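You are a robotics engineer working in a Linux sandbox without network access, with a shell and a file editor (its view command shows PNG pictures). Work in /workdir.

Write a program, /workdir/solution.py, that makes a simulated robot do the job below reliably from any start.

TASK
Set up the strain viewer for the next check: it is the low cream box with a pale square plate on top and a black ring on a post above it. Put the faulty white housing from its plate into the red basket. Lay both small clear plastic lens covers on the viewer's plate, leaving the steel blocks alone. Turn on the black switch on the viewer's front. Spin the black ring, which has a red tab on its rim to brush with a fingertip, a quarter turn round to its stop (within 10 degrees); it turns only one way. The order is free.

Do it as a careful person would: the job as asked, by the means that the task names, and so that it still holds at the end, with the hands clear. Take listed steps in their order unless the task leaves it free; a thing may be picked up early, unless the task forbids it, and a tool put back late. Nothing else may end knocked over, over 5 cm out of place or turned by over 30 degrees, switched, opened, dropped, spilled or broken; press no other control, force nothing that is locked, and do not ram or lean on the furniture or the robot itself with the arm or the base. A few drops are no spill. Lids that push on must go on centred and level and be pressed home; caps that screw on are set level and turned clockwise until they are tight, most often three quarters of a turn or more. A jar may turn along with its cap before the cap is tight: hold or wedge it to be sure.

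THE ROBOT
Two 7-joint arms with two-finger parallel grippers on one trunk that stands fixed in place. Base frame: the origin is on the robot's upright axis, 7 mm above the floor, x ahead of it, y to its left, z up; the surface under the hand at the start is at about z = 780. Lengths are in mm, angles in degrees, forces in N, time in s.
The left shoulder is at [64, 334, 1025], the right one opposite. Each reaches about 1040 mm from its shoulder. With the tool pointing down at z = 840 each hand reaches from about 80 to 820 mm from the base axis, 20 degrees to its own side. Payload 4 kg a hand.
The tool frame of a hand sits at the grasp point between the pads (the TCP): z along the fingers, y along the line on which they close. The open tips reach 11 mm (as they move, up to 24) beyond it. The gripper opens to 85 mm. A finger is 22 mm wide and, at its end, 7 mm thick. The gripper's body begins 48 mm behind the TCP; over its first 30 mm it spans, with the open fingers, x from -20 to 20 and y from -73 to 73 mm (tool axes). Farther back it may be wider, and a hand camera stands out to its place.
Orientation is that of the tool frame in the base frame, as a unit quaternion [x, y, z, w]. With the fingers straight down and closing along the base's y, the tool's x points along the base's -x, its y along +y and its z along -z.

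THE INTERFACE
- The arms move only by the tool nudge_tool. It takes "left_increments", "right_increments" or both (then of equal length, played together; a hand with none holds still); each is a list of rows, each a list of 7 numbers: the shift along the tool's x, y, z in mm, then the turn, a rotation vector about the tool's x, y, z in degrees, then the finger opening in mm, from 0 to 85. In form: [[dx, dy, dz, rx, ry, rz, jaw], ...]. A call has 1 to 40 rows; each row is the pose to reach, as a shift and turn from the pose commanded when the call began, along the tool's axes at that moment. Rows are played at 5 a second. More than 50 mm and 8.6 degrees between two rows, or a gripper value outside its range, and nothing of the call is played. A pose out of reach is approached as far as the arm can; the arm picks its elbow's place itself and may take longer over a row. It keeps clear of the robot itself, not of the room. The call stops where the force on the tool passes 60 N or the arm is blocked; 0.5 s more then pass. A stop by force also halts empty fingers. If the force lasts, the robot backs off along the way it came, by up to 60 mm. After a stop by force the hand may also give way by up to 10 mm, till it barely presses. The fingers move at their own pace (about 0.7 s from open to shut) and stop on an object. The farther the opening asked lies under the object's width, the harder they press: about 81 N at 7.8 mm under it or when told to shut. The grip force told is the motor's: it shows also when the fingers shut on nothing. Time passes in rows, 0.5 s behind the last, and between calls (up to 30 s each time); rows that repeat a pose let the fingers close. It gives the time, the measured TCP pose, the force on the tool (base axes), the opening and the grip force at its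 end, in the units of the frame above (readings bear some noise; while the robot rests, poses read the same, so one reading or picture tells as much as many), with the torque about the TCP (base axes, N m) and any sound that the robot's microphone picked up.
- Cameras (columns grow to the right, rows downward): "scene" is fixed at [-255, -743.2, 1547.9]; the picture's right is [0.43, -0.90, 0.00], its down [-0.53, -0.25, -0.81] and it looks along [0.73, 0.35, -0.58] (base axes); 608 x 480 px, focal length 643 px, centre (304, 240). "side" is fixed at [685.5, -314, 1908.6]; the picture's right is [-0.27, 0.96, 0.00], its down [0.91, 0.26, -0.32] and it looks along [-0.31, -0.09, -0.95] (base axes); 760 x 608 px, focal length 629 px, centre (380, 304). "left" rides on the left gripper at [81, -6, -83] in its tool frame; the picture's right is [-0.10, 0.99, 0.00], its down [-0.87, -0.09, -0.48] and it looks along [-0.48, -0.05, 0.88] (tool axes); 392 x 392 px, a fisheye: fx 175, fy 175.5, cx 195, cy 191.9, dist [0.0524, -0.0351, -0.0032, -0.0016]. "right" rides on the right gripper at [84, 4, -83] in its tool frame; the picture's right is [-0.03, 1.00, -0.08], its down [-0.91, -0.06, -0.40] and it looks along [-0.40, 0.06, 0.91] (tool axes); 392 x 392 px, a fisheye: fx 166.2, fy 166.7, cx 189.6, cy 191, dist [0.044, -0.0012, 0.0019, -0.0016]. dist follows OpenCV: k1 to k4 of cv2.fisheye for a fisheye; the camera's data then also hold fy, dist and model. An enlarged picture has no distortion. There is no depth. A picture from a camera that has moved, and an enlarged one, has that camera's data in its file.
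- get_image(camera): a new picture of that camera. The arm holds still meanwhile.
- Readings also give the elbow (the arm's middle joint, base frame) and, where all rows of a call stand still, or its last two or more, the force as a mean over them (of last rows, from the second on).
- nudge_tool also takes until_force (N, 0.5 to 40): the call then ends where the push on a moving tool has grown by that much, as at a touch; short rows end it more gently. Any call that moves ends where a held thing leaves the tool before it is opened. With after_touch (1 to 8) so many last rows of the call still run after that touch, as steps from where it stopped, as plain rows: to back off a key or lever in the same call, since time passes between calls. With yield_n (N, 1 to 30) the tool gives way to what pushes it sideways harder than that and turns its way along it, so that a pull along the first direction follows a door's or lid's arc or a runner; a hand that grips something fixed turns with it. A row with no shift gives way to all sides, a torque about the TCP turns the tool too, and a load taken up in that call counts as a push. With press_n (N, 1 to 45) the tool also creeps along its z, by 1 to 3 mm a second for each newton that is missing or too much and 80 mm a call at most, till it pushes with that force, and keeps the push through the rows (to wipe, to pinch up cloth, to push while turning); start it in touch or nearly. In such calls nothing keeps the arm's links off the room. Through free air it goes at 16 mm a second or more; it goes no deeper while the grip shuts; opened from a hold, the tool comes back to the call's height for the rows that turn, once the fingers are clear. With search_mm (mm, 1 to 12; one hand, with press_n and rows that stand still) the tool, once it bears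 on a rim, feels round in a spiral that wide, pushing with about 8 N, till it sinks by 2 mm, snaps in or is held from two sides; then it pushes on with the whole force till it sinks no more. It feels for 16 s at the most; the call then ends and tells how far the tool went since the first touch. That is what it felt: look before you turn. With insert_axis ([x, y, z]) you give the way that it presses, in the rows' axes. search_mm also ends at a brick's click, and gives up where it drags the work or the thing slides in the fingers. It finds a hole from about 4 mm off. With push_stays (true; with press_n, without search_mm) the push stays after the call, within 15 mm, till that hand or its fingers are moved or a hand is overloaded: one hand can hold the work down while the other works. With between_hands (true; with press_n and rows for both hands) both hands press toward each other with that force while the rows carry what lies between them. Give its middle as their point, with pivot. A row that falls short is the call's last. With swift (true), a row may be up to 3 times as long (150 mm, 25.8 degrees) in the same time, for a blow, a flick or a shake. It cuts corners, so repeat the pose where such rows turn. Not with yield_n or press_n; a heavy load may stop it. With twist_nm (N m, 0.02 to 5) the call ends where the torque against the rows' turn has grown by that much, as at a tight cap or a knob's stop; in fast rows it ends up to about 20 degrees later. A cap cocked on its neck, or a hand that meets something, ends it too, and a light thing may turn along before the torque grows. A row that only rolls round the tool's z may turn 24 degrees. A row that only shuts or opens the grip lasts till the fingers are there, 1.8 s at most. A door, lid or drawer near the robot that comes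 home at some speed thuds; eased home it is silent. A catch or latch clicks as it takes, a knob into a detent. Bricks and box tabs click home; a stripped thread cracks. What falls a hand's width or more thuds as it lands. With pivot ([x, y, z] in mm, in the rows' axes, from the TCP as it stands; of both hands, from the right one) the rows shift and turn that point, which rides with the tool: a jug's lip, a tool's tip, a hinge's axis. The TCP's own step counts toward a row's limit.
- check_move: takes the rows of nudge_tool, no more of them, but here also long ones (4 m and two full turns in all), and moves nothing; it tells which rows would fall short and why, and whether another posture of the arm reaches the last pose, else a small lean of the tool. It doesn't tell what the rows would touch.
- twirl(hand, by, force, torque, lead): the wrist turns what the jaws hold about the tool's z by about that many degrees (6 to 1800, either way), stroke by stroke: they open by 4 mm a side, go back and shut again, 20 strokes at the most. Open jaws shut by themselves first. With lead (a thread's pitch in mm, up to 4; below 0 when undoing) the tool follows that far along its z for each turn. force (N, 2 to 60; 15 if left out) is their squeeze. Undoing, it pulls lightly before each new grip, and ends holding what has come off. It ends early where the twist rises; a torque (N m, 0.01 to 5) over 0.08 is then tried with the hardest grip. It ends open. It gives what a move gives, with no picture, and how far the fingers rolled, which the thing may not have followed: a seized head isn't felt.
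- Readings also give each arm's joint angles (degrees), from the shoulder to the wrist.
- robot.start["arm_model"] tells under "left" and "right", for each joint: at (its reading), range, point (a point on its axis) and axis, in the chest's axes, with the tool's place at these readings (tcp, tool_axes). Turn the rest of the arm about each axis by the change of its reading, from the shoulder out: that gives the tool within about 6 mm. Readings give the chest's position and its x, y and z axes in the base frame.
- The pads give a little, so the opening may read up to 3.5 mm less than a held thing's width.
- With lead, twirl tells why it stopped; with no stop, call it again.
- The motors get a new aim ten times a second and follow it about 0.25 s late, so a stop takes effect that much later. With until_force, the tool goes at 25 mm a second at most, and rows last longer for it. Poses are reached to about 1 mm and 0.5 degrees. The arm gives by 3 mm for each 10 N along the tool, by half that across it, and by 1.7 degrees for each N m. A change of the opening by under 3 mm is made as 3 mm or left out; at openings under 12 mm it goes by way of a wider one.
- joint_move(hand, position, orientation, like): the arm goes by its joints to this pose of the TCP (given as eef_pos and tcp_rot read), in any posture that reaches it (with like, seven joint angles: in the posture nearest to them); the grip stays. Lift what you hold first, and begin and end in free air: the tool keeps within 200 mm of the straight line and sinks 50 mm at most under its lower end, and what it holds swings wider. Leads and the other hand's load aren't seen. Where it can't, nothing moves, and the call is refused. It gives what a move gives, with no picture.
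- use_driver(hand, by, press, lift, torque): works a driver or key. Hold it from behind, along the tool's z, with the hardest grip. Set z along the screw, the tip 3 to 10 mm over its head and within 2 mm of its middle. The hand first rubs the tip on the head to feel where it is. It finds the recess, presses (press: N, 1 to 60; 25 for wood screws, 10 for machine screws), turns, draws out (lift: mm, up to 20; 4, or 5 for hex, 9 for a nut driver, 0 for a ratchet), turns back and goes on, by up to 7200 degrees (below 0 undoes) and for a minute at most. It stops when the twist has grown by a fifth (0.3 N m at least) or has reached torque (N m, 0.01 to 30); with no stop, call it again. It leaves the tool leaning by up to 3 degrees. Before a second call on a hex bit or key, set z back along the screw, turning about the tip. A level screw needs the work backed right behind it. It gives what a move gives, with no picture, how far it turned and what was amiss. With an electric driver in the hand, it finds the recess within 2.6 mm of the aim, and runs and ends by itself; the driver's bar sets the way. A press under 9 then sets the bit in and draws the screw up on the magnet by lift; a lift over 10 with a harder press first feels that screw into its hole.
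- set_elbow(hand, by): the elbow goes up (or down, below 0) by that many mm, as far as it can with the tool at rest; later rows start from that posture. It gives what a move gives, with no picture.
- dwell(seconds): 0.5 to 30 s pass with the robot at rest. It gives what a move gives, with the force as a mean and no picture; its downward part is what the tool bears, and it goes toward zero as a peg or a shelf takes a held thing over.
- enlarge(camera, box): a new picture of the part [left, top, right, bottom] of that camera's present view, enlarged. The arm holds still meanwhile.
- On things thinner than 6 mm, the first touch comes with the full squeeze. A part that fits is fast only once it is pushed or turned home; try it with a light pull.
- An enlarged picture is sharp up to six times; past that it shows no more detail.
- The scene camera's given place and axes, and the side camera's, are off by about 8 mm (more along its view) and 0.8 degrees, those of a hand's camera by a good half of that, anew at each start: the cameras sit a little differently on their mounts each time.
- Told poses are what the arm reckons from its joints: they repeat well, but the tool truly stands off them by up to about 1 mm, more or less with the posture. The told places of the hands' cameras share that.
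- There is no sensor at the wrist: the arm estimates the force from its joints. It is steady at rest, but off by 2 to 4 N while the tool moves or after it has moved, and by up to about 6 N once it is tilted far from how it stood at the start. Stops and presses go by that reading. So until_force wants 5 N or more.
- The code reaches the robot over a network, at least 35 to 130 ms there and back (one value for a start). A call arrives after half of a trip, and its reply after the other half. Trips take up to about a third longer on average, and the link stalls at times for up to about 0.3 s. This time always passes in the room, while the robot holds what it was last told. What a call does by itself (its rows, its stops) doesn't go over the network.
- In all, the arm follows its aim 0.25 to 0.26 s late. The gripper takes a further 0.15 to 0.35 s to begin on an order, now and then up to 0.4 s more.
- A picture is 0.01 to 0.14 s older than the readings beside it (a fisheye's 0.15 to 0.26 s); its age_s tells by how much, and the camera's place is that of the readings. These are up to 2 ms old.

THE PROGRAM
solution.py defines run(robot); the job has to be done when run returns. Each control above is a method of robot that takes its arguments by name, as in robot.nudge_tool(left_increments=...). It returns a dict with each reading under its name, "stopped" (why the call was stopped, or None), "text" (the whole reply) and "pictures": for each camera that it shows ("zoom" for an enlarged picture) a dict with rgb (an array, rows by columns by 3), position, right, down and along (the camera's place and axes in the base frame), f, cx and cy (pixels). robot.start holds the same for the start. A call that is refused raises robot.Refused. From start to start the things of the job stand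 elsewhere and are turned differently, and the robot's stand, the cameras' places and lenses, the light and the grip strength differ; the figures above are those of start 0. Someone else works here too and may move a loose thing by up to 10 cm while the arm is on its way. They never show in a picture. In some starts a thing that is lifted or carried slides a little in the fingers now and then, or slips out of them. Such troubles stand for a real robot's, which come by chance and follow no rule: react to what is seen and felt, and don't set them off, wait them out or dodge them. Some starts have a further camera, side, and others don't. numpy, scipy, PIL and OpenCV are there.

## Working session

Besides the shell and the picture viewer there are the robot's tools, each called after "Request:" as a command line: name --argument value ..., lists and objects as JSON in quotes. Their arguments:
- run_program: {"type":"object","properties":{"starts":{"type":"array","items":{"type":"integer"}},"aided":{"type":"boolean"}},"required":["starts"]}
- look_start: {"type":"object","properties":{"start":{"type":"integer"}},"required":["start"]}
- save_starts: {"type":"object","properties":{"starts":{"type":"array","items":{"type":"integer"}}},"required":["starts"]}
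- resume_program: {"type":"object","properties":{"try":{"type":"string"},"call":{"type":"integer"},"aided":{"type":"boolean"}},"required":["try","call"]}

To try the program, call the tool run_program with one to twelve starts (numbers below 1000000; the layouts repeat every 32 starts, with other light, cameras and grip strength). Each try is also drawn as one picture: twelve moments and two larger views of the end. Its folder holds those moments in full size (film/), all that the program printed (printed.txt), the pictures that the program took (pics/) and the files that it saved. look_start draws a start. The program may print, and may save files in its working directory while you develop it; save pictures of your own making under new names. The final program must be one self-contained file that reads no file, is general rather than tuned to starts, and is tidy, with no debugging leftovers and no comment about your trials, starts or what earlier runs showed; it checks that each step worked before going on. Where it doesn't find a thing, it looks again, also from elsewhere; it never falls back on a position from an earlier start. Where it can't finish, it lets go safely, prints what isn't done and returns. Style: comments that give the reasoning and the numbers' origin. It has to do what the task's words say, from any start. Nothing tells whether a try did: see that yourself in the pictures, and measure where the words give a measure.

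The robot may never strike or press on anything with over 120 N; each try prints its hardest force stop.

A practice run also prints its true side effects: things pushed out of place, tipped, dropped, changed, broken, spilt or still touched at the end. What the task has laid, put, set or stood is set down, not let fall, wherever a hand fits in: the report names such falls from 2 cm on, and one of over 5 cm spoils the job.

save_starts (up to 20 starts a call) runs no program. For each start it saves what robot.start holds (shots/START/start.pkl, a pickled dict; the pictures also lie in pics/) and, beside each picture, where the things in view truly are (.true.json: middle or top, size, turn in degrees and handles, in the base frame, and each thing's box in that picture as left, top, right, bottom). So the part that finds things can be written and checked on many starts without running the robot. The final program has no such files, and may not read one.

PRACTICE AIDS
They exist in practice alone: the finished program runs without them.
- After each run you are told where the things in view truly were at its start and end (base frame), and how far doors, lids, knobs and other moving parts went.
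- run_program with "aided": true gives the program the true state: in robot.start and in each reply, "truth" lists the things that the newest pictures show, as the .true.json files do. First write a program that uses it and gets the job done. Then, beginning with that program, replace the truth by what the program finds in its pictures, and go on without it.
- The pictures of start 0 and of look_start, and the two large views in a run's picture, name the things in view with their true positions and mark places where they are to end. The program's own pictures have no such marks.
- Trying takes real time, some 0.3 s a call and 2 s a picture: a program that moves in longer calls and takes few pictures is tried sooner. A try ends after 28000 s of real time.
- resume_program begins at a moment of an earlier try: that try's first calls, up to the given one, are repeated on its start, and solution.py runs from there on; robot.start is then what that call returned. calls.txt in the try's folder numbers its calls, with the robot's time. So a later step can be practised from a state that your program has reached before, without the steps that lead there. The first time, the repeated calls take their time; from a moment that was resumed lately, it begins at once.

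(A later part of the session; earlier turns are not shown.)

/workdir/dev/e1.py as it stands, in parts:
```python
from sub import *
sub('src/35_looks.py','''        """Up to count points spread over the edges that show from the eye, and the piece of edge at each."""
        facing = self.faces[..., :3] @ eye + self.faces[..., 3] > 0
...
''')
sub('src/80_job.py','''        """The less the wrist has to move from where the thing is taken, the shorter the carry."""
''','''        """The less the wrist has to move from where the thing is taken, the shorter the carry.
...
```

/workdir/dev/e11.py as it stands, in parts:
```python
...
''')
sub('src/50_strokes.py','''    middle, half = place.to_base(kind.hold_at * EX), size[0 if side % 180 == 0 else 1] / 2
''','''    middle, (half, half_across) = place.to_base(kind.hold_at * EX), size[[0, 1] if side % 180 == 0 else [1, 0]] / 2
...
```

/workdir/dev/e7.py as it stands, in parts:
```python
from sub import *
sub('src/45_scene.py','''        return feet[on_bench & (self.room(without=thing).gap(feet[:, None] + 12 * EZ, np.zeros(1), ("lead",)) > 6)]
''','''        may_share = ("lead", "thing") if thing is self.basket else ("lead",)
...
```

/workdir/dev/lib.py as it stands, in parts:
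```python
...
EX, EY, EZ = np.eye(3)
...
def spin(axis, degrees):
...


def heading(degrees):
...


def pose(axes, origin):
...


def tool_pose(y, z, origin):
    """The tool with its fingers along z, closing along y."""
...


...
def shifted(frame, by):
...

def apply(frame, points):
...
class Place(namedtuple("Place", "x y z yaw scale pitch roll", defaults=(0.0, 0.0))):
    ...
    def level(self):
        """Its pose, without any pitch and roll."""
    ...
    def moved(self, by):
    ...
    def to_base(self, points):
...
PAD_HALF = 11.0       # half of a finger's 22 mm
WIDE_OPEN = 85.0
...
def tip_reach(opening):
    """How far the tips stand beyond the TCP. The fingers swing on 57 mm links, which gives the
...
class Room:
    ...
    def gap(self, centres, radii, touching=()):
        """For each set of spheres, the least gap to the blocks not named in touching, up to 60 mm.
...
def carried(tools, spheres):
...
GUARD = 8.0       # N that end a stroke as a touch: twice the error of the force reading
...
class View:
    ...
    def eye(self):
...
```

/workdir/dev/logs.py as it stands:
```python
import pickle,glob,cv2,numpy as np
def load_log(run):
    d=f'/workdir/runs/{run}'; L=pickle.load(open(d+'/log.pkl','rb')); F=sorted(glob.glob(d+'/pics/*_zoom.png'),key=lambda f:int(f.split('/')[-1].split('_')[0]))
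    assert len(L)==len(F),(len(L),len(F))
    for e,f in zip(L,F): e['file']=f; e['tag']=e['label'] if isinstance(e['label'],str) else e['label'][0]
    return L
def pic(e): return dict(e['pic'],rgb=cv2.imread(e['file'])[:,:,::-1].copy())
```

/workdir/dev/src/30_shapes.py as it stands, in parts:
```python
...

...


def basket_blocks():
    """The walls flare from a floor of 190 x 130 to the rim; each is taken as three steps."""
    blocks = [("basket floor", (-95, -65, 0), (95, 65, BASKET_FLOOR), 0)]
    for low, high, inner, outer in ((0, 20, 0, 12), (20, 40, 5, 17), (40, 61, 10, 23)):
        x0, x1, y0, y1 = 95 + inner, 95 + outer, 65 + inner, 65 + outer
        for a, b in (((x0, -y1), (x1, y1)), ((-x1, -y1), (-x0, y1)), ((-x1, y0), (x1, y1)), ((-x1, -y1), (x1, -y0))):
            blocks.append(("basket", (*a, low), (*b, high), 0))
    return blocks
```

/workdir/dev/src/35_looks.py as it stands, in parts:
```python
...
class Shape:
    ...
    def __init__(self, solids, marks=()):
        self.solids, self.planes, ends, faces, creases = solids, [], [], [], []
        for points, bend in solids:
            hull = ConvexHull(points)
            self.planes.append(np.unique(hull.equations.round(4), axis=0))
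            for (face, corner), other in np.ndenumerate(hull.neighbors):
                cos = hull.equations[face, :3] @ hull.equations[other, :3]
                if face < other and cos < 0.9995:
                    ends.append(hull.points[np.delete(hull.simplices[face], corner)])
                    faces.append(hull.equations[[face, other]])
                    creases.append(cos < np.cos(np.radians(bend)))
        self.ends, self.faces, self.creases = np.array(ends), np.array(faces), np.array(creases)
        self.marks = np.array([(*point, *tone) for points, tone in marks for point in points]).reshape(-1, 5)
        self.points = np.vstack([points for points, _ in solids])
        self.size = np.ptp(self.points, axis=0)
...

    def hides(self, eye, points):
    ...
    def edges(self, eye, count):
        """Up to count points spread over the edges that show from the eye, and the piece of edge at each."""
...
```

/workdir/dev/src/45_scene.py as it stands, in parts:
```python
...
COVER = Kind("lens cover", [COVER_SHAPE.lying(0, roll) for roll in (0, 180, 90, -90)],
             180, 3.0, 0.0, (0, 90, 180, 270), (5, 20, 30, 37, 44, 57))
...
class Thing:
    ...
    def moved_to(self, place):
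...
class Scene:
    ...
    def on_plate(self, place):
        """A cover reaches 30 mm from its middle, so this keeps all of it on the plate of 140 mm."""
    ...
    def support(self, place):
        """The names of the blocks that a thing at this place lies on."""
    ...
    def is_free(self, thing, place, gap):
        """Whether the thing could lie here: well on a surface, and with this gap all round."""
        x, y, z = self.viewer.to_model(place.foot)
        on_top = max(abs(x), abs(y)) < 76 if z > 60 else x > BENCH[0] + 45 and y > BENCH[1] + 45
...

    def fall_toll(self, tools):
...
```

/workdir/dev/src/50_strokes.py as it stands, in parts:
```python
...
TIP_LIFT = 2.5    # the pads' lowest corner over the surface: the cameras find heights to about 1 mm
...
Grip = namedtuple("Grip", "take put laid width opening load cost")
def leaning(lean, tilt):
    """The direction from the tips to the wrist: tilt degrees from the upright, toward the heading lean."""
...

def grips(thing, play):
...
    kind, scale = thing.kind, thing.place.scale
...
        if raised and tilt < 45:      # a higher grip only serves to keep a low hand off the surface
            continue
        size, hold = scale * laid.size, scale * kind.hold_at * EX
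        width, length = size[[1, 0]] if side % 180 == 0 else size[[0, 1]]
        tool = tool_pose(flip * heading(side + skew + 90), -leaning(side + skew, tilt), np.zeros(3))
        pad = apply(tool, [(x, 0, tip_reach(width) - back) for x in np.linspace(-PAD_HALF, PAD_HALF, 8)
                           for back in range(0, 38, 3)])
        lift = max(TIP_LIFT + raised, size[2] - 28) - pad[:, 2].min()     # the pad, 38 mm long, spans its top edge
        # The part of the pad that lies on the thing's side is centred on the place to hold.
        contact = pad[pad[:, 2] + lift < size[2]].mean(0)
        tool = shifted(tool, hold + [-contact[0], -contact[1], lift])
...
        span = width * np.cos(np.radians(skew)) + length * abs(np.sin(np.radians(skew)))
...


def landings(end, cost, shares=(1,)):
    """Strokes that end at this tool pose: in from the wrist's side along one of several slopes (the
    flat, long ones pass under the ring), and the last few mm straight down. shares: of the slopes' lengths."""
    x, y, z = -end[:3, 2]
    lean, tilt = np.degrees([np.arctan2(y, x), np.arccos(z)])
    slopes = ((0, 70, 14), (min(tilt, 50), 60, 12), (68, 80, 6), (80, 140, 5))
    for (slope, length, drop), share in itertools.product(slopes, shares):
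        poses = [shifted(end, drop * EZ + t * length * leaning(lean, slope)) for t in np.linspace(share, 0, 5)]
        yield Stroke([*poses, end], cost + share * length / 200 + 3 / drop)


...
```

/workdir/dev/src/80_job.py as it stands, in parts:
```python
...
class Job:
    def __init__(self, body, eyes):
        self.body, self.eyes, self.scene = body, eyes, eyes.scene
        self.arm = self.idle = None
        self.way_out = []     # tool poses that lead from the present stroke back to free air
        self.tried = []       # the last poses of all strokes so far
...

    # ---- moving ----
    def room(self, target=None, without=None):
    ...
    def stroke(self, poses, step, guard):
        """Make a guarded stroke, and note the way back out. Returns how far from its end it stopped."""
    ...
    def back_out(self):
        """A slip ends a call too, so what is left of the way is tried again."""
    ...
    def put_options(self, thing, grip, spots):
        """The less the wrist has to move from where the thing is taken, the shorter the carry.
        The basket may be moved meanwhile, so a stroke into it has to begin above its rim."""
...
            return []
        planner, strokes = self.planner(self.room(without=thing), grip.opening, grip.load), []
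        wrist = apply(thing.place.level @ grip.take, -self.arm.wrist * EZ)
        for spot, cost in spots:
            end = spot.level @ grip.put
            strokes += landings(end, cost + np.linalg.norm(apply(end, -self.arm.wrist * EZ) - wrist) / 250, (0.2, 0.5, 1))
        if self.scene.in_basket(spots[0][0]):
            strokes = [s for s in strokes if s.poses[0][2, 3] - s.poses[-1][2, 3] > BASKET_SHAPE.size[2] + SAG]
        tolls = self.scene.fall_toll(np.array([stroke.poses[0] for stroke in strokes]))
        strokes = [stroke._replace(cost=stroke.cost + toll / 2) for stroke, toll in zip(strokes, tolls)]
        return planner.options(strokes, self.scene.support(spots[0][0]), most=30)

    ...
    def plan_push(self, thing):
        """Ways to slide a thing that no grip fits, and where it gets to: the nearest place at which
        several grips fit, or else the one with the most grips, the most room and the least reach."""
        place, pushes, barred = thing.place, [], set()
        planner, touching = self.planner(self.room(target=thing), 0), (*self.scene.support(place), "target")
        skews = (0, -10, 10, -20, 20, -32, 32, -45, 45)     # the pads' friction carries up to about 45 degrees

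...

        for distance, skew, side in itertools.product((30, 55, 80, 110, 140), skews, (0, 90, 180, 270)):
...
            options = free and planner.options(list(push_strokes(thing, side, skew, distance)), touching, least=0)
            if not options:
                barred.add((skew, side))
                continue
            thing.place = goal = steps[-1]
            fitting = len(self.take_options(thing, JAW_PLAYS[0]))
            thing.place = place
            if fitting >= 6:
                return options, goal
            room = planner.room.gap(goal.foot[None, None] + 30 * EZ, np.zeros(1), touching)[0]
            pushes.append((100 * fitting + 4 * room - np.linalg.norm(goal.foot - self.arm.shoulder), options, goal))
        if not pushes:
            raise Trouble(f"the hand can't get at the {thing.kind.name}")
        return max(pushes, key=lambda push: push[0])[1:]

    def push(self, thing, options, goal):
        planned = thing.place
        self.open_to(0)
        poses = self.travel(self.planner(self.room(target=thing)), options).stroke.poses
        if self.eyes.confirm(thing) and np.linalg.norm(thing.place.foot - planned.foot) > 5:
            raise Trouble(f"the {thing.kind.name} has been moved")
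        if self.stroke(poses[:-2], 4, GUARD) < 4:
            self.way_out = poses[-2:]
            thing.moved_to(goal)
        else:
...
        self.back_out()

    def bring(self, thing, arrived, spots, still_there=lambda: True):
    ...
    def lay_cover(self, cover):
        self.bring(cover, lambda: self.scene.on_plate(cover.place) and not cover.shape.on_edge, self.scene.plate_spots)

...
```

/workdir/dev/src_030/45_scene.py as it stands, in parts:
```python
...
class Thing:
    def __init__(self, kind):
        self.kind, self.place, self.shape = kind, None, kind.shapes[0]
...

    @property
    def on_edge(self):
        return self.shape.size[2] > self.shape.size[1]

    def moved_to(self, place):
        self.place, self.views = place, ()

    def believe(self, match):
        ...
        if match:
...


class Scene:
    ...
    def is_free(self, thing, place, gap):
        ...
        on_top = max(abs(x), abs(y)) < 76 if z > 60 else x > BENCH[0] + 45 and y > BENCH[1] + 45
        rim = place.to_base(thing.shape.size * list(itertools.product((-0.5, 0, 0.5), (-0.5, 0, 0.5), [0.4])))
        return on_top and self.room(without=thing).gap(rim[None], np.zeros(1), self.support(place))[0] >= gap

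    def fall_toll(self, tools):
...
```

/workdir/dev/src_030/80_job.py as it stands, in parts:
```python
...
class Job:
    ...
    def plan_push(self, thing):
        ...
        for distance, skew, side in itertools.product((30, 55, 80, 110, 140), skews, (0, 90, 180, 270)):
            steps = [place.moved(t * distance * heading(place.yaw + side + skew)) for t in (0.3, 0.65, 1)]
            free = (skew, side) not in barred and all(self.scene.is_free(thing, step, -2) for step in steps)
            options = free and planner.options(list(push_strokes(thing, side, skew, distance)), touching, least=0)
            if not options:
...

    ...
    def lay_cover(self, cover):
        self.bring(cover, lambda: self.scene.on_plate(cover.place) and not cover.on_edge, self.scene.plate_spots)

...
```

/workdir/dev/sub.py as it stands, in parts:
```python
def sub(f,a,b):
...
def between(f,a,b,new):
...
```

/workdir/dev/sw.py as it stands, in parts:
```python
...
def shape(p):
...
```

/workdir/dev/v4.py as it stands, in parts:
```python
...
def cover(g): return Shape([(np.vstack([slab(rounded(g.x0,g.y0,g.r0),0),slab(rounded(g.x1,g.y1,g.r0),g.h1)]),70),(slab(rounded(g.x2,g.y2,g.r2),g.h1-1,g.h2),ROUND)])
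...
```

View /workdir/runs/030_start207/film.png

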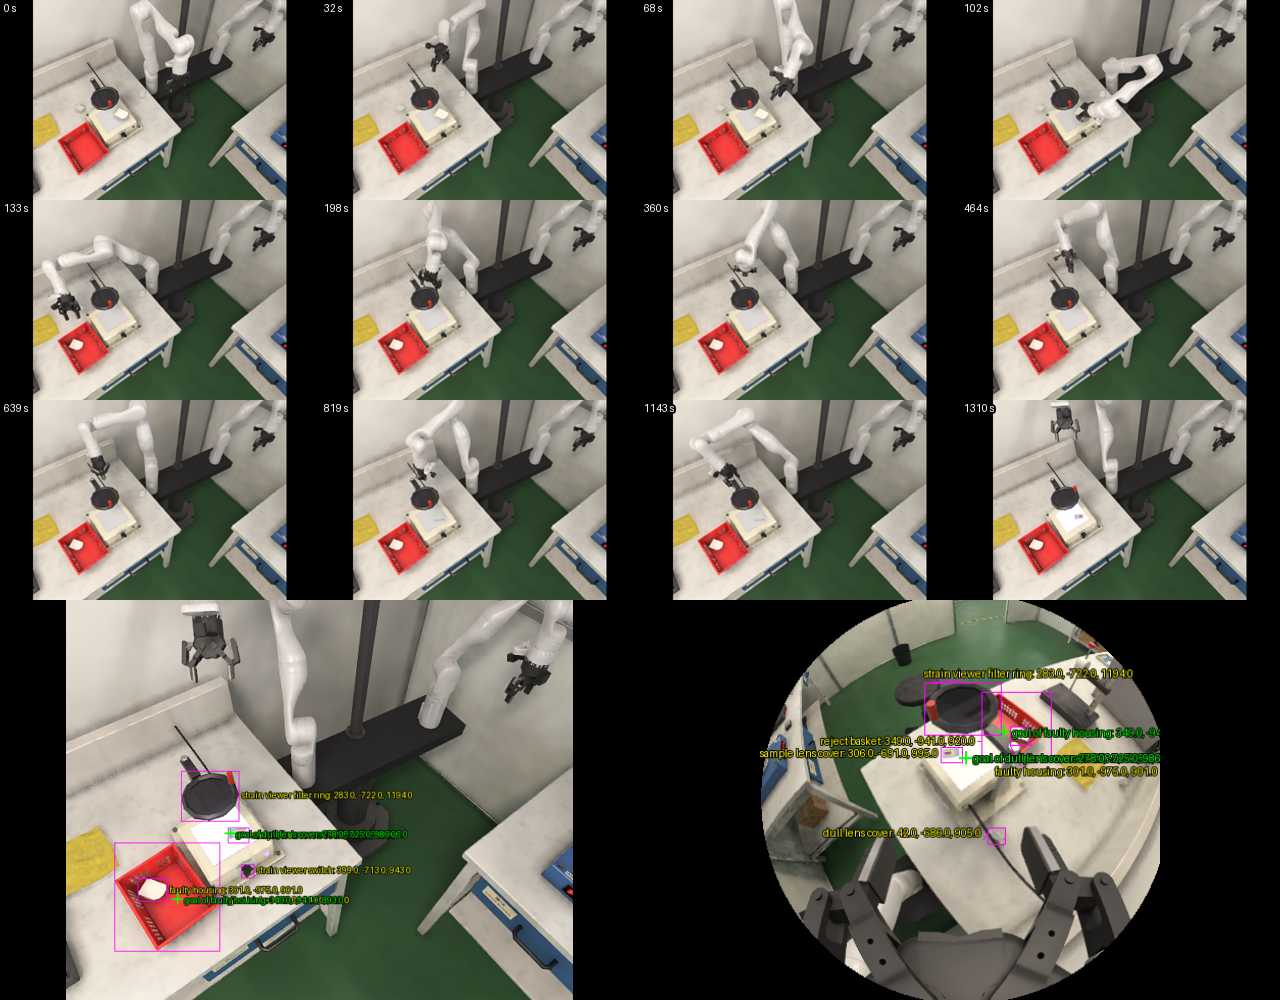

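```bash
cd /workdir/dev && ls -d src_030 2>/dev/null || cp -r src src_030; grep -n "on_edge\|is_free" src/*.py; cat > e3.py <<'EOF'
from sub import *
sub('src/45_scene.py','''    @property
    def on_edge(self):
        return self.shape.size[2] > self.shape.size[1]

''','')
sub('src/35_looks.py','''        self.size = np.ptp(self.points, axis=0)
''','''        self.size = np.ptp(self.points, axis=0)
        self.on_edge = self.size[2] > self.size[1]
''')
sub('src/30_shapes.py','''def basket_blocks():''','''def filling(size):
    """Eight spheres that fill a flat thing of this size, with the middle of its foot at the origin."""
    radius, counts = size.min() / 2, 2 ** size.argsort().argsort()
    centres = itertools.product(*(np.linspace(-1, 1, n) * (half - radius) for half, n in zip(size / 2, counts)))
    return np.array([(x, y, z + size[2] / 2, radius) for x, y, z in centres])


def basket_blocks():''')
sub('src/45_scene.py','''        rim = place.to_base(thing.shape.size * list(itertools.product((-0.5, 0, 0.5), (-0.5, 0, 0.5), [0.4])))
        return on_top and self.room(without=thing).gap(rim[None], np.zeros(1), self.support(place))[0] >= gap
''','''        room, spheres = self.room(without=thing), filling(place.scale * thing.shape.size)
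        return on_top and room.gap(carried(place.level[None], spheres), spheres[:, 3], self.support(place))[0] >= gap
''')
between('src/50_strokes.py','def grips(thing, play):','def landings(','''def grips(thing, play):
    """Grips across a thing, opened play mm wider than it. The fingers close level and tilt about the
    line on which they close, because the ring hangs over the plate and an upright hand doesn't fit
    under it. Where reach or the post forbid a square grip, the fingers may stand skew to the sides;
    the thing then either turns square as they close or is held by the pads' edges."""
    kind, scale = thing.kind, thing.place.scale
    ways = [(thing.shape, side, skew, np.eye(4)) for side in kind.sides for skew in (0, -10, 10, -20, 20)]
    if kind is COVER and thing.shape.on_edge:
        # If it is taken by its ends, the hand can rock over by a quarter turn on the way and lay it flat.
        flat = kind.shapes[0]
        ways += [(flat, side, 0, pose(spin(EX, side), scale * flat.size[[0, 2, 1]] * [0, side / 180, 0.5]))
                 for side in (90, -90)]
    for (laid, side, skew, rocked), tilt, flip, raised in itertools.product(ways, kind.tilts, (1, -1), (0, 4)):
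        if raised and tilt < 45:      # a higher grip only serves to keep a low hand off the surface
            continue
        size, hold = scale * laid.size, scale * kind.hold_at * EX
        width, length = size[[1, 0]] if side % 180 == 0 else size[[0, 1]]
        tool = tool_pose(flip * heading(side + skew + 90), -leaning(side + skew, tilt), np.zeros(3))
        pad = apply(tool, [(x, 0, tip_reach(width) - back) for x in np.linspace(-PAD_HALF, PAD_HALF, 8)
                           for back in range(0, 38, 3)])
        lift = max(TIP_LIFT + raised, size[2] - 28) - pad[:, 2].min()     # the pad, 38 mm long, spans its top edge
        # The part of the pad that lies on the thing's side is centred on the place to hold.
        contact = pad[pad[:, 2] + lift < size[2]].mean(0)
        tool = shifted(tool, hold + [-contact[0], -contact[1], lift])
        spheres = filling(size + [2, 2, 0])
        frames = [np.linalg.inv(tool) @ pose(spin(EZ, turn), hold) for turn in {0, skew}]
        load = np.vstack([np.column_stack([apply(frame, spheres[:, :3] - hold), spheres[:, 3]]) for frame in frames])
        span = width * np.cos(np.radians(skew)) + length * abs(np.sin(np.radians(skew)))
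        cost = (tilt / 60) ** 2 + (skew / 11) ** 2 + raised / 2.5 + 0.5 * (width > length) + 20 * laid.on_edge
        yield Grip(rocked @ tool, tool, laid, width, min(span + play, WIDE_OPEN), load, cost)


''')
sub('src/80_job.py','''        The basket may be moved meanwhile, so a stroke into it has to begin above its rim."""
''','''        The basket may be moved meanwhile, so a stroke into it has to begin above its rim."""
        if grip.laid.on_edge and self.scene.on_plate(spots[0][0]):     # the covers are to lie flat there
            return []
''')
sub('src/80_job.py','not cover.on_edge','not cover.shape.on_edge')
sub('src/80_job.py','''        self.tried = []       # the last poses of all strokes so far
''','''        self.tried = []       # the last poses of all strokes so far
        self.dead_ends = []   # the places that a pushed thing didn't get to
''')
sub('src/80_job.py','''            steps = [place.moved(t * distance * heading(place.yaw + side + skew)) for t in (0.3, 0.65, 1)]
            free = (skew, side) not in barred and all(self.scene.is_free(thing, step, -2) for step in steps)
''','''            steps = [place.moved(t * heading(place.yaw + side + skew)) for t in np.linspace(8, distance, distance // 7)]
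            free = (skew, side) not in barred and all(map(passable, steps))
''')
sub('src/80_job.py','''        skews = (0, -10, 10, -20, 20, -32, 32, -45, 45)     # the pads' friction carries up to about 45 degrees
''','''        skews = (0, -10, 10, -20, 20, -32, 32, -45, 45)     # the pads' friction carries up to about 45 degrees

        def passable(step):
            untried = all(np.linalg.norm(step.foot - end.foot) > 12 for end in self.dead_ends)
            return untried and self.scene.is_free(thing, step, -2)

''')
sub('src/80_job.py','''            self.way_out = poses[-2:]
        thing.moved_to(goal)
        self.back_out()
''','''            self.way_out = poses[-2:]
            thing.moved_to(goal)
        else:
            self.dead_ends.append(goal)
            thing.moved_to(planned)
        self.back_out()
''')
EOF
python3 e3.py && ./build.sh dbg.py && cat one.py; cat drop.py
```

```text
src/45_scene.py:23:    def on_edge(self):
src/45_scene.py:94:    def is_free(self, thing, place, gap):
src/45_scene.py:124:        spots = [s for s in spots if np.linalg.norm(s.foot - thing.place.foot) > 40 and self.is_free(thing, s, 35)]
src/50_strokes.py:24:    if kind is COVER and thing.on_edge:
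src/80_job.py:320:            free = (skew, side) not in barred and all(self.scene.is_free(thing, step, -2) for step in steps)
src/80_job.py:394:        self.bring(cover, lambda: self.scene.on_plate(cover.place) and not cover.on_edge, self.scene.plate_spots)
import sys
a=sys.argv[1:]; sys.argv=['x']; exec(open('st.py').read().split("if __name__")[0])
for spec in a:
    mode,n,k,seed=spec.split(':'); job,t,spots=build(mode,int(n),int(k),int(seed)); sc=job.scene
    pp=job.plan_push
    def plan(t):
        o,g=pp(t); P=o[0].stroke.poses[2]; z=-sc.viewer.axes.T@P[:3,2]; w=unit(g.foot-t.place.foot)
        print('   push',sc.viewer.to_model(t.place.foot).round(),'->',sc.viewer.to_model(g.foot).round(),len(o),f'cost {o[0].cost:.1f} lean {np.degrees(np.arctan2(z[1],z[0])):.0f} tilt {np.degrees(np.arccos(z[2])):.0f} y.w {P[:3,1]@w:.2f} z {P[2,3]-t.place.z:.0f}'); return o,g
    job.plan_push=plan
    t0=time.time(); print(spec,solve(job,t,spots),round(time.time()-t0),flush=True)


# ---- development only: let each thing fall once, somewhere on its first carry ----
_travel=Job.travel; _done=set()
def travel(self,planner,options):
    if len(planner.load) and self.cur not in _done:
        rg=np.random.default_rng([len(_done),int(abs(self.scene.viewer.x*1000))]); _done.add(self.cur); route=planner.route; share=rg.uniform(0.1,0.95)
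        def cut(*a):
            r=route(*a)
            if not r: return r
            way=r.postures; L=np.cumsum([0,*np.abs(np.diff(way,axis=0)).max(1)]); s=share*L[-1]; i=np.searchsorted(L,s)
            return r._replace(postures=[*way[:i],way[i-1]+(way[i]-way[i-1])*(s-L[i-1])/(L[i]-L[i-1])])
        planner.route=cut; _travel(self,planner,options)
        j=self.body.jaw[self.arm]; self.body.set_jaw(self.arm,j+14); self.body.set_jaw(self.arm,j)
        raise Trouble(f'TEST DROP {self.cur.kind.name} at {self.scene.viewer.to_model(self.body.tool(self.arm)[:3,3]).round()}')
    return _travel(self,planner,options)
Job.travel=travel; _carry=Job.carry
def carry(self,thing,*a): self.cur=thing; return _carry(self,thing,*a)
Job.carry=carry
```

```bash
cd /workdir/dev && cat > e4.py <<'EOF'
from sub import *
sub('src/80_job.py','''        if self.stroke(poses[:-2], 4, GUARD) < 4:
            self.way_out = poses[-2:]
            thing.moved_to(goal)
        else:
            self.dead_ends.append(goal)
            thing.moved_to(planned)
        self.back_out()
''','''        short, back = self.stroke(poses[:-2], 4, GUARD), planned.foot - goal.foot
        if short < 4:
            self.way_out = poses[-2:]
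        else:
            self.dead_ends.append(goal)
        thing.moved_to(goal.moved(back * min(short / np.linalg.norm(back), 1)))
        self.back_out()
''')
sub('src/50_strokes.py','''        cost = (tilt / 60) ** 2 + (skew / 11) ** 2 + raised / 2.5 + 0.5 * (width > length) + 20 * laid.on_edge
''','''        cost = (tilt / 60) ** 2 + (skew / 11) ** 2 + raised / 2.5 + 0.5 * (width > length)
        cost += 20 * laid.on_edge     # the last resort
''')
EOF
python3 e4.py && ./build.sh dbg.py && export OMP_NUM_THREADS=1 OPENBLAS_NUM_THREADS=1; (timeout 560 python3 st.py edge 0 16 > se1.txt 2>&1 & timeout 560 python3 st.py edge 16 32 > se2.txt 2>&1; wait); cat se1.txt se2.txt | awk '{print $5}' | sort | uniq -c; grep -v " T " se1.txt se2.txt | cut -d: -f2
```

```text
     44 T
      1 X
      2 pT
      2 pX
      1 ppppX
      1 prrrrX
     12 rT
      2 rrT
      3 rrrT
      4 rrrrrX
edge 0 2 0 rT (-53, -185, 0, 225, 3) reach 537 cpu 20
edge 1 1 0 rrrT (36, -164, 0, 38, 2) reach 701 cpu 32
edge 2 1 0 rrrT (21, -223, 0, 197, 2) reach 666 cpu 38
edge 2 2 0 prrrrX (-153, -9, 0, 356, 2) reach 377 cpu 45
edge 3 0 0 pT (-1, 13, 92, 349, 4) reach 542 cpu 71
edge 3 2 0 rT (188, -181, 0, 223, 2) reach 284 cpu 20
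edge 4 2 0 rT (-139, 140, 0, 78, 3) reach 301 cpu 16
edge 6 1 0 rT (226, 111, 0, 334, 2) reach 837 cpu 8
edge 7 0 0 ppppX (217, -247, 0, 284, 3) reach 935 cpu 105
edge 7 1 0 rrrrrX (-121, -162, 0, 216, 2) reach 634 cpu 52
edge 7 2 0 rrT (247, 126, 0, 336, 3) reach 818 cpu 21
edge 8 0 0 pT (-57, 184, 0, 176, 3) reach 382 cpu 23
edge 8 1 0 rT (263, -12, 0, 103, 3) reach 759 cpu 13
edge 8 2 0 rT (214, 19, 0, 227, 3) reach 701 cpu 13
edge 16 1 0 rrrrrX (-47, -159, 0, 201, 3) reach 662 cpu 49
edge 16 2 0 X (-54, 147, 0, 48, 3) reach 457 cpu 13
edge 18 2 0 pX (121, -112, 14, 33, 3) reach 782 cpu 32
edge 21 1 0 rrT (74, -224, 0, 217, 3) reach 696 cpu 24
edge 22 1 0 rT (245, -148, 0, 308, 3) reach 769 cpu 12
edge 22 2 0 rrrrrX (-182, 204, 0, 40, 2) reach 194 cpu 38
edge 24 1 0 pX (117, -104, 14, 203, 3) reach 673 cpu 42
edge 24 2 0 rT (-141, 187, 0, 289, 2) reach 360 cpu 10
edge 25 2 0 rT (167, 282, 0, 145, 2) reach 616 cpu 22
edge 26 1 0 rrrT (68, 169, 0, 14, 2) reach 468 cpu 46
edge 26 2 0 rT (-187, 26, 0, 263, 3) reach 296 cpu 28
edge 27 1 0 rT (-213, 146, 0, 45, 3) reach 674 cpu 20
edge 28 2 0 rT (-154, 75, 0, 96, 3) reach 285 cpu 13
edge 29 1 0 rrrrrX (175, 132, 0, 330, 2) reach 624 cpu 46
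```

Request:
run_program --starts '[207]'

```text
start 207: the program ran to its end; ended at 1563 s after 1273 calls; force stops 0; side effects: none; picture: runs/031_start207/film.png
truly, at the start (base frame, mm): faulty housing middle [302.0, -669.0, 997.0], turned 30.0 degrees; reject basket middle [349.0, -941.0, 920.0], turned 10.0 degrees; sample lens cover middle [162.0, -464.0, 896.0], turned 146.0 degrees; strain viewer stage top [278.0, -725.0, 986.0], turned 96.0 degrees; dull lens cover middle [54.0, -879.0, 896.0], turned 33.0 degrees; strain viewer switch middle [399.0, -713.0, 943.0], turned to 0.0 degrees (shut 0.0, open 90.0); strain viewer filter ring middle [286.0, -725.0, 1194.0], turned to 0.0 degrees (shut 0.0, open 90.0)
truly, at the end (base frame, mm): faulty housing middle [300.0, -977.0, 901.0], turned 39.0 degrees; reject basket middle [348.0, -941.0, 920.0], turned 10.0 degrees; sample lens cover middle [312.0, -754.0, 995.0], turned -159.0 degrees; strain viewer stage top [278.0, -725.0, 986.0], turned 96.0 degrees; dull lens cover middle [244.0, -698.0, 995.0], turned 50.0 degrees; strain viewer switch middle [399.0, -713.0, 943.0], turned to 90.0 degrees (shut 0.0, open 90.0); strain viewer filter ring middle [283.0, -722.0, 1194.0], turned to 90.0 degrees (shut 0.0, open 90.0)
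truly, parts that move: strain viewer switch turns from 0 (shut) to 90 (open) degrees: 0 at the start, 0 to 90 on the way, 90 at the end; strain viewer filter ring turns from 0 (shut) to 90 (open) degrees: 0 at the start, 0 to 90 on the way, 90 at the end; test bench third drawer slides from 0 (shut) to 372 (open) mm: 0 at the start, 0 to 0 on the way, 0 at the end; thickness gauge plunger slides from 0 (shut) to 49 (open) mm: -0 at the start, -0 to -0 on the way, -0 at the end
Trying again: the housing isn't seen where it was.
Could not put the faulty housing into the basket: the housing isn't to be found.
The strain viewer is set up.
```

```bash
cd /workdir && grep -v -E "measure_viewer|set_jaw" runs/031_start207/trace.txt | cut -c1-150 | head -75; echo; head -28 runs/030_start207/trace.txt | cut -c1-150
```

```text
0 #1 find_viewer True  [0.58] cpu 5
38 #11 find_near True bask at [-45.4 206.5  -1.1] yaw 184 sh 0 [0.84] cpu 0
38 #11 find_anywhere True bask at [-45.4 206.5  -1.1] yaw 184 sh 0 [0.81, 0.84] cpu 0
38 #13 find_near True hous at [-27.1 -49.3  91.9] yaw 205 sh 1 [0.57] cpu 0
38 #13 find_anywhere True hous at [-27.1 -49.3  91.9] yaw 205 sh 1 [0.72, 0.57] cpu 2
38 #21 find_near True lens at [219.5 121.3   0. ] yaw 208 sh 0 [0.68] cpu 0
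38 #21 find_anywhere True lens at [219.5 121.3   0. ] yaw 208 sh 0 8 tiles [0.68, 0.65, 0.36, 0.21] cpu 6
38 #31 find_near True lens at [  81.9 -247.6   -0. ] yaw 320 sh 0 [0.7] cpu 0
38 #31 find_anywhere True lens at [  81.9 -247.6   -0. ] yaw 320 sh 0 10 tiles [0.7, 0.66, 0.3, 0.18] cpu 8
38 #32 confirm True bask at [-45.6 206.7  -1.1] yaw 184 sh 0 [0.85] cpu 0
38 #33 confirm True hous at [-27.5 -49.3  91.8] yaw 206 sh 1 [0.62] cpu 0
63 #37 find_near True hous at [-27.1 -49.4  91.9] yaw 204 sh 1 [0.45, 0.42] cpu 1
63 #37 plan_transfer 10.9 tilt 44 w 52  cpu 3
83 #38 confirm True hous at [-27.2 -49.4  91.9] yaw 204 sh 1 [0.51] cpu 0
87 #38 stroke 0.3  cpu 0
104 #39 confirm True bask at [-45.3 205.2  -0.6] yaw 184 sh 0 [0.35] cpu 0
110 #39   ! nudge_tool stopped in row 26 (right hand): the force on the tool changed by as much as was asked; the F [-2.3, 1.9, 2.8] w 51.5 dq 0 []
110 #39 stroke 9.4  cpu 0
112 #39   ! nudge_tool stopped in row 3 (right hand): the force on the tool changed by as much as was asked; the  F [-2.3, 1.6, 2.0] w 51.5 dq 0 []
130 #42 find_near False hous at [  1.8 234.    4. ] yaw 214 sh 1 [0.2, 0.3] cpu 1
130 #88 find_near True hous at [-244.3 -116.     0. ] yaw 336 sh 2 [0.42, 0.33] cpu 1
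130 #88 find_anywhere True hous at [-244.3 -116.     0. ] yaw 336 sh 2 43 tiles [0.42, 0.42, 0.33, 0.28] cpu 40
183 #91 find_near False hous at [-244.4 -116.1    0. ] yaw 336 sh 2 [0.09, 0.06] cpu 1
183 #139 find_anywhere False hous at [-244.4 -116.1    0. ] yaw 336 sh 2 44 tiles [0.31, 0.26, 0.24, 0.23] cpu 43
237 #142 find_near False hous at [-244.4 -116.     0. ] yaw 336 sh 2 [0.2, 0.08] cpu 1
237 #186 find_anywhere False hous at [-244.4 -116.     0. ] yaw 336 sh 2 39 tiles [0.32, 0.3, 0.3, 0.28] cpu 43
296 #189 find_near False hous at [-244.4 -116.     0. ] yaw 336 sh 2 [0.04, 0.08] cpu 1
296 #221 find_anywhere False hous at [-244.4 -116.     0. ] yaw 336 sh 2 30 tiles [0.25, 0.21, 0.2, 0.2] cpu 32
346 #275 find_near False hous at [197.6 -50.6  -0. ] yaw 355 sh 2 [0.17, 0.32] cpu 1
346 #275 find_anywhere True hous at [197.6 -50.6  -0. ] yaw 355 sh 2 49 tiles [0.4, 0.39, 0.38, 0.32] cpu 53
414 #278 find_near False hous at [197.5 -50.7   0. ] yaw 355 sh 2 [0.08, 0.31] cpu 1
414 #281 find_near True hous at [150.6 -95.2  14. ] yaw 355 sh 2 [0.16, 0.41] cpu 1
414 #281 find_anywhere True hous at [150.6 -95.2  14. ] yaw 355 sh 2 [0.61, 0.16, 0.41] cpu 3
424 #284 find_near True hous at [ 125.8 -116.    14. ] yaw 180 sh 3 [0.13, 0.38] cpu 1
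424 #284 plan_transfer 31.4 tilt 20 w 22  cpu 3
436 #286 confirm False hous at [ 125.8 -116.    14. ] yaw 180 sh 3 [-0.01, -0.02] cpu 0
442 #289 find_near False hous at [ 125.9 -116.    14. ] yaw 180 sh 3 [0.23, 0.33] cpu 1
442 #305 find_near True hous at [  1.7 232.9   4. ] yaw 214 sh 1 [0.66] cpu 0
442 #305 find_anywhere True hous at [  1.7 232.9   4. ] yaw 214 sh 1 16 tiles [0.79, 0.66, 0.42, 0.25] cpu 19
473 #309 find_near False hous at [  1.5 232.8   4.1] yaw 214 sh 1 [0.18, 0.24] cpu 1
473 #355 find_near False hous at [-88.7 -11.9  92.2] yaw 360 sh 1 [0.31, 0.32] cpu 1
473 #355 find_anywhere True hous at [-88.7 -11.9  92.2] yaw 360 sh 1 40 tiles [0.43, 0.32, 0.31, 0.26] cpu 36
526 #358 find_near False hous at [-88.7 -11.9  92.2] yaw 360 sh 1 [0.07, 0.13] cpu 1
526 #414 find_anywhere False hous at [-88.7 -11.9  92.2] yaw 360 sh 1 55 tiles [0.23, 0.22, 0.22, 0.22] cpu 59
598 #418 find_near False hous at [-88.7 -12.   92.2] yaw 360 sh 1 [0.08, 0.25] cpu 1
598 #470 find_anywhere False hous at [-88.7 -12.   92.2] yaw 360 sh 1 51 tiles [0.26, 0.25, 0.24, 0.22] cpu 55
669 #474 find_near False hous at [-88.7 -12.   92.3] yaw 360 sh 1 [0.04, 0.13] cpu 1
669 #528 find_anywhere False hous at [-88.7 -12.   92.3] yaw 360 sh 1 52 tiles [0.28, 0.26, 0.25, 0.23] cpu 52
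738 #583 find_anywhere False hous at [-88.7 -11.9  92.3] yaw 360 sh 1 52 tiles [0.36, 0.31, 0.25, 0.23] cpu 49
801 #637 find_anywhere False hous at [-88.7 -11.9  92.3] yaw 360 sh 1 49 tiles [0.35, 0.3, 0.28, 0.24] cpu 39
853 #641 find_near False hous at [-88.7 -11.9  92.3] yaw 360 sh 1 [0.07, 0.03] cpu 1
853 #688 find_anywhere False hous at [-88.7 -11.9  92.3] yaw 360 sh 1 45 tiles [0.26, 0.21, 0.21, 0.2] cpu 41
907 #735 find_near True hous at [259.1 392.4  -0.1] yaw 217 sh 1 [0.41, 0.27] cpu 1
907 #735 find_anywhere True hous at [259.1 392.4  -0.1] yaw 217 sh 1 44 tiles [0.48, 0.43, 0.41, 0.36] cpu 44
963 #738 find_near False hous at [259.1 392.4  -0.1] yaw 217 sh 1 [0.08, 0.2] cpu 1
963 #791 find_anywhere False hous at [259.1 392.4  -0.1] yaw 217 sh 1 48 tiles [0.3, 0.3, 0.22, 0.2] cpu 45
1018 #794 find_near False hous at [259.1 392.4  -0.1] yaw 217 sh 1 [0.12, 0.23] cpu 1
1018 #844 find_anywhere False hous at [259.1 392.4  -0.1] yaw 217 sh 1 45 tiles [0.3, 0.25, 0.23, 0.22] cpu 45
1075 #846 find_near False hous at [259.1 392.4  -0.1] yaw 217 sh 1 [0.15, 0.16] cpu 1
1075 #892 find_near True hous at [-186.3  571.4   -0. ] yaw 182 sh 2 [0.37, 0.29] cpu 1
1075 #892 find_anywhere True hous at [-186.3  571.4   -0. ] yaw 182 sh 2 43 tiles [0.42, 0.37, 0.29, 0.26] cpu 42
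1134 #894 find_near False hous at [-186.3  571.4   -0. ] yaw 182 sh 2 [0.02, 0.09] cpu 1
1134 #929 find_anywhere False hous at [-186.3  571.4   -0. ] yaw 182 sh 2 33 tiles [0.29, 0.23, 0.21, 0.2] cpu 31
1173 #932 find_near False hous at [-186.3  571.4   -0. ] yaw 182 sh 2 [0.05, 0.09] cpu 1
1173 #969 find_anywhere False hous at [-186.3  571.4   -0. ] yaw 182 sh 2 35 tiles [0.25, 0.19, 0.19, 0.18] cpu 35
1222 #971 find_near False hous at [-186.3  571.4   -0. ] yaw 182 sh 2 [0.02, 0.05] cpu 1
1222 #1008 find_anywhere False hous at [-186.3  571.4   -0. ] yaw 182 sh 2 32 tiles [0.35, 0.21, 0.19, 0.18] cpu 32
1222 #1009 confirm True lens at [222.1 123.   -1.9] yaw 208 sh 0 [0.64] cpu 0
1264 #1011 find_near True lens at [220.3 120.6   0.1] yaw 209 sh 0 [0.52] cpu 0
1264 #1011 plan_transfer 7.7 tilt 30 w 58  cpu 14
1289 #1012 confirm True lens at [220.2 121.4  -0. ] yaw 208 sh 0 [0.61] cpu 0
1294 #1012 stroke 0.9  cpu 0
1317 #1012   ! nudge_tool stopped in row 10 (right hand): the force on the tool changed by as much as was asked; the F [0.1, 3.0, 1.1] w 56.0 dq 0 []
1317 #1012 stroke 8.1  cpu 0
1337 #1015 find_near True lens at [ 29.  -28.9  92.2] yaw 225 sh 0 [0.77] cpu 0

0 #1 find_viewer True  [0.58] cpu 6
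15 #3 measure_viewer True right [ 281.  -724.6  887.1  186.2] 1.085  cam [ 0.   0.  -0.   0.2 -0.1  0.4] [0.7] cpu 1
28 #5 measure_viewer True right [ 277.6 -723.8  885.5  185.7] 1.089  cam [-0.2 -0.3 -0.3 -0.1 -0.5  0.5] [0.74] cpu 1
40 #7 measure_viewer True right [ 278.7 -725.8  885.5  185.7] 1.088  cam [ 0.9 -1.9  1.  -0.1 -0.5  0.5] [0.77] cpu 1
40 #9 measure_viewer True scene [ 278.7 -725.8  885.6  185.7] 1.087  cam [6.  5.9 3.8 0.2 0.3 0. ] [0.54] cpu 2
40 #11 find_near True bask at [-45.7 206.4  -1. ] yaw 185 sh 0 [0.82] cpu 0
40 #11 find_anywhere True bask at [-45.7 206.4  -1. ] yaw 185 sh 0 [0.81, 0.82] cpu 0
40 #13 find_near True hous at [-27.2 -49.5  91.9] yaw 205 sh 1 [0.6] cpu 1
40 #13 find_anywhere True hous at [-27.2 -49.5  91.9] yaw 205 sh 1 [0.64, 0.6] cpu 2
40 #21 find_near True lens at [219.5 121.3   0. ] yaw 208 sh 0 [0.68] cpu 0
40 #21 find_anywhere True lens at [219.5 121.3   0. ] yaw 208 sh 0 8 tiles [0.68, 0.5, 0.36, 0.23] cpu 6
40 #31 find_near True lens at [  81.9 -247.6   -0. ] yaw 320 sh 0 [0.7] cpu 0
40 #31 find_anywhere True lens at [  81.9 -247.6   -0. ] yaw 320 sh 0 10 tiles [0.7, 0.56, 0.32, 0.21] cpu 8
40 #32 confirm True bask at [-45.9 207.   -1.2] yaw 184 sh 0 [0.85] cpu 0
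40 #33 confirm True hous at [-27.7 -49.4  91.8] yaw 206 sh 1 [0.67] cpu 0
68 #35 measure_viewer True right [ 278.5 -725.5  887.2  185.7] 1.079  cam [ 0.3 -2.5  4.  -0.1 -0.4  0.5] [0.77] cpu 0
68 #36 find_near True hous at [-27.1 -49.3  91.9] yaw 205 sh 1 [0.47] cpu 1
68 #36 plan_transfer 10.9 tilt 44 w 52  cpu 3
74 #36 set_jaw 66.8 67.2  cpu 0
87 #37 confirm True hous at [-27.1 -49.8  92.1] yaw 204 sh 1 [0.54] cpu 0
91 #37 stroke 0.4  cpu 0
94 #37 set_jaw 47.3 51.5  cpu 0
106 #38 confirm True bask at [-45.6 205.8  -1. ] yaw 184 sh 0 [0.34] cpu 0
113 #38   ! nudge_tool stopped in row 26 (right hand): the force on the tool changed by as much as was asked; the F [-1.6, 1.7, 0.7] w 51.5 dq 0 []
113 #38 stroke 6.2  cpu 0
115 #38 set_jaw 66.8 67.2  cpu 0
120 #38 set_jaw 85.0 85.1  cpu 0
131 #39 measure_viewer True right [ 278.5 -725.5  887.1  185.6] 1.079  cam [ 0.2 -2.6  4.  -0.1 -0.4  0.6] [0.59] cpu 0
```

```bash
cd /workdir/dev && python3 rp.py 031_start207:41,42,304,305,308,309,36,37 030_start207:40,41 031_start207:284,279 && cat vt.py | head -60
```

```text
"""vision test helpers"""
import sys,time,json,glob,os,pickle
from truths import truth,start
from logs import load_log,pic
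from mont import mont
exec(open('lib.py').read())
RUNS=['007_start%d'%i for i in range(1,7)]+['013_start%d'%i for i in (7,25,27,22,33,37,8,9,15,21,29,32)]
def true_viewer(T):
    s=T['reject basket']['size'][0]/236; st=T['strain viewer stage']
    return Place(*st['top'][:2],st['top'][2]-92*s,st['yaw']+90,s)
def true_place(T,n):
    d=T[n]; return Place(*d['centre'][:2],d['foot_top_z'][0],d['yaw'],true_viewer(T).scale)
class R0:
    def __init__(s,n): s.start=start(n)
def rig(n):
    body=Body(R0(n)); arms={a.hand:a for a in body.arms}
    return body,{k:Camera(k,p,arms.get(k)) for k,p in body.reading['pictures'].items()}
def robot_spheres(body,reading):
    return np.vstack([a.outline(reading,np.vstack([finger_spheres(w:=min(reading[a.hand+'_width'],85)),body_spheres(w,a.camera)])) for a in body.arms])
def draw(v,pairs,size=None,text=None):
    im=np.ascontiguousarray(v.rgb[:,:,::-1].astype(np.uint8)); k=size/im.shape[1] if size else 1
    im=cv2.resize(im,None,fx=k,fy=k,interpolation=cv2.INTER_AREA if k<1 else cv2.INTER_CUBIC)
    for (sh,p),c in zip(pairs,[(0,255,0),(255,0,255),(255,128,0),(0,0,255)]*9):
        P,_=v.outline(sh,p,int(80+sh.size.max()*1.5)); ok=v.shows(P)
        for u,o in zip((v.pixels(P)+.5)*k,ok):
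            if abs(u).max()<5000: cv2.circle(im,(int(u[0]),int(u[1])),1 if o else 0,c,-1)
    if text: cv2.putText(im,text,(3,14),0,.5,(0,0,255),2)
    return im
def wrap(a,p=360): return (a+p/2)%p-p/2
def pmap(f,L):
    import multiprocessing as mp
    cv2.setNumThreads(1)
    with mp.get_context('fork').Pool(2) as p:
        for r in p.imap(f,L): yield r
np.set_printoptions(precision=2,suppress=True,linewidth=200)
```

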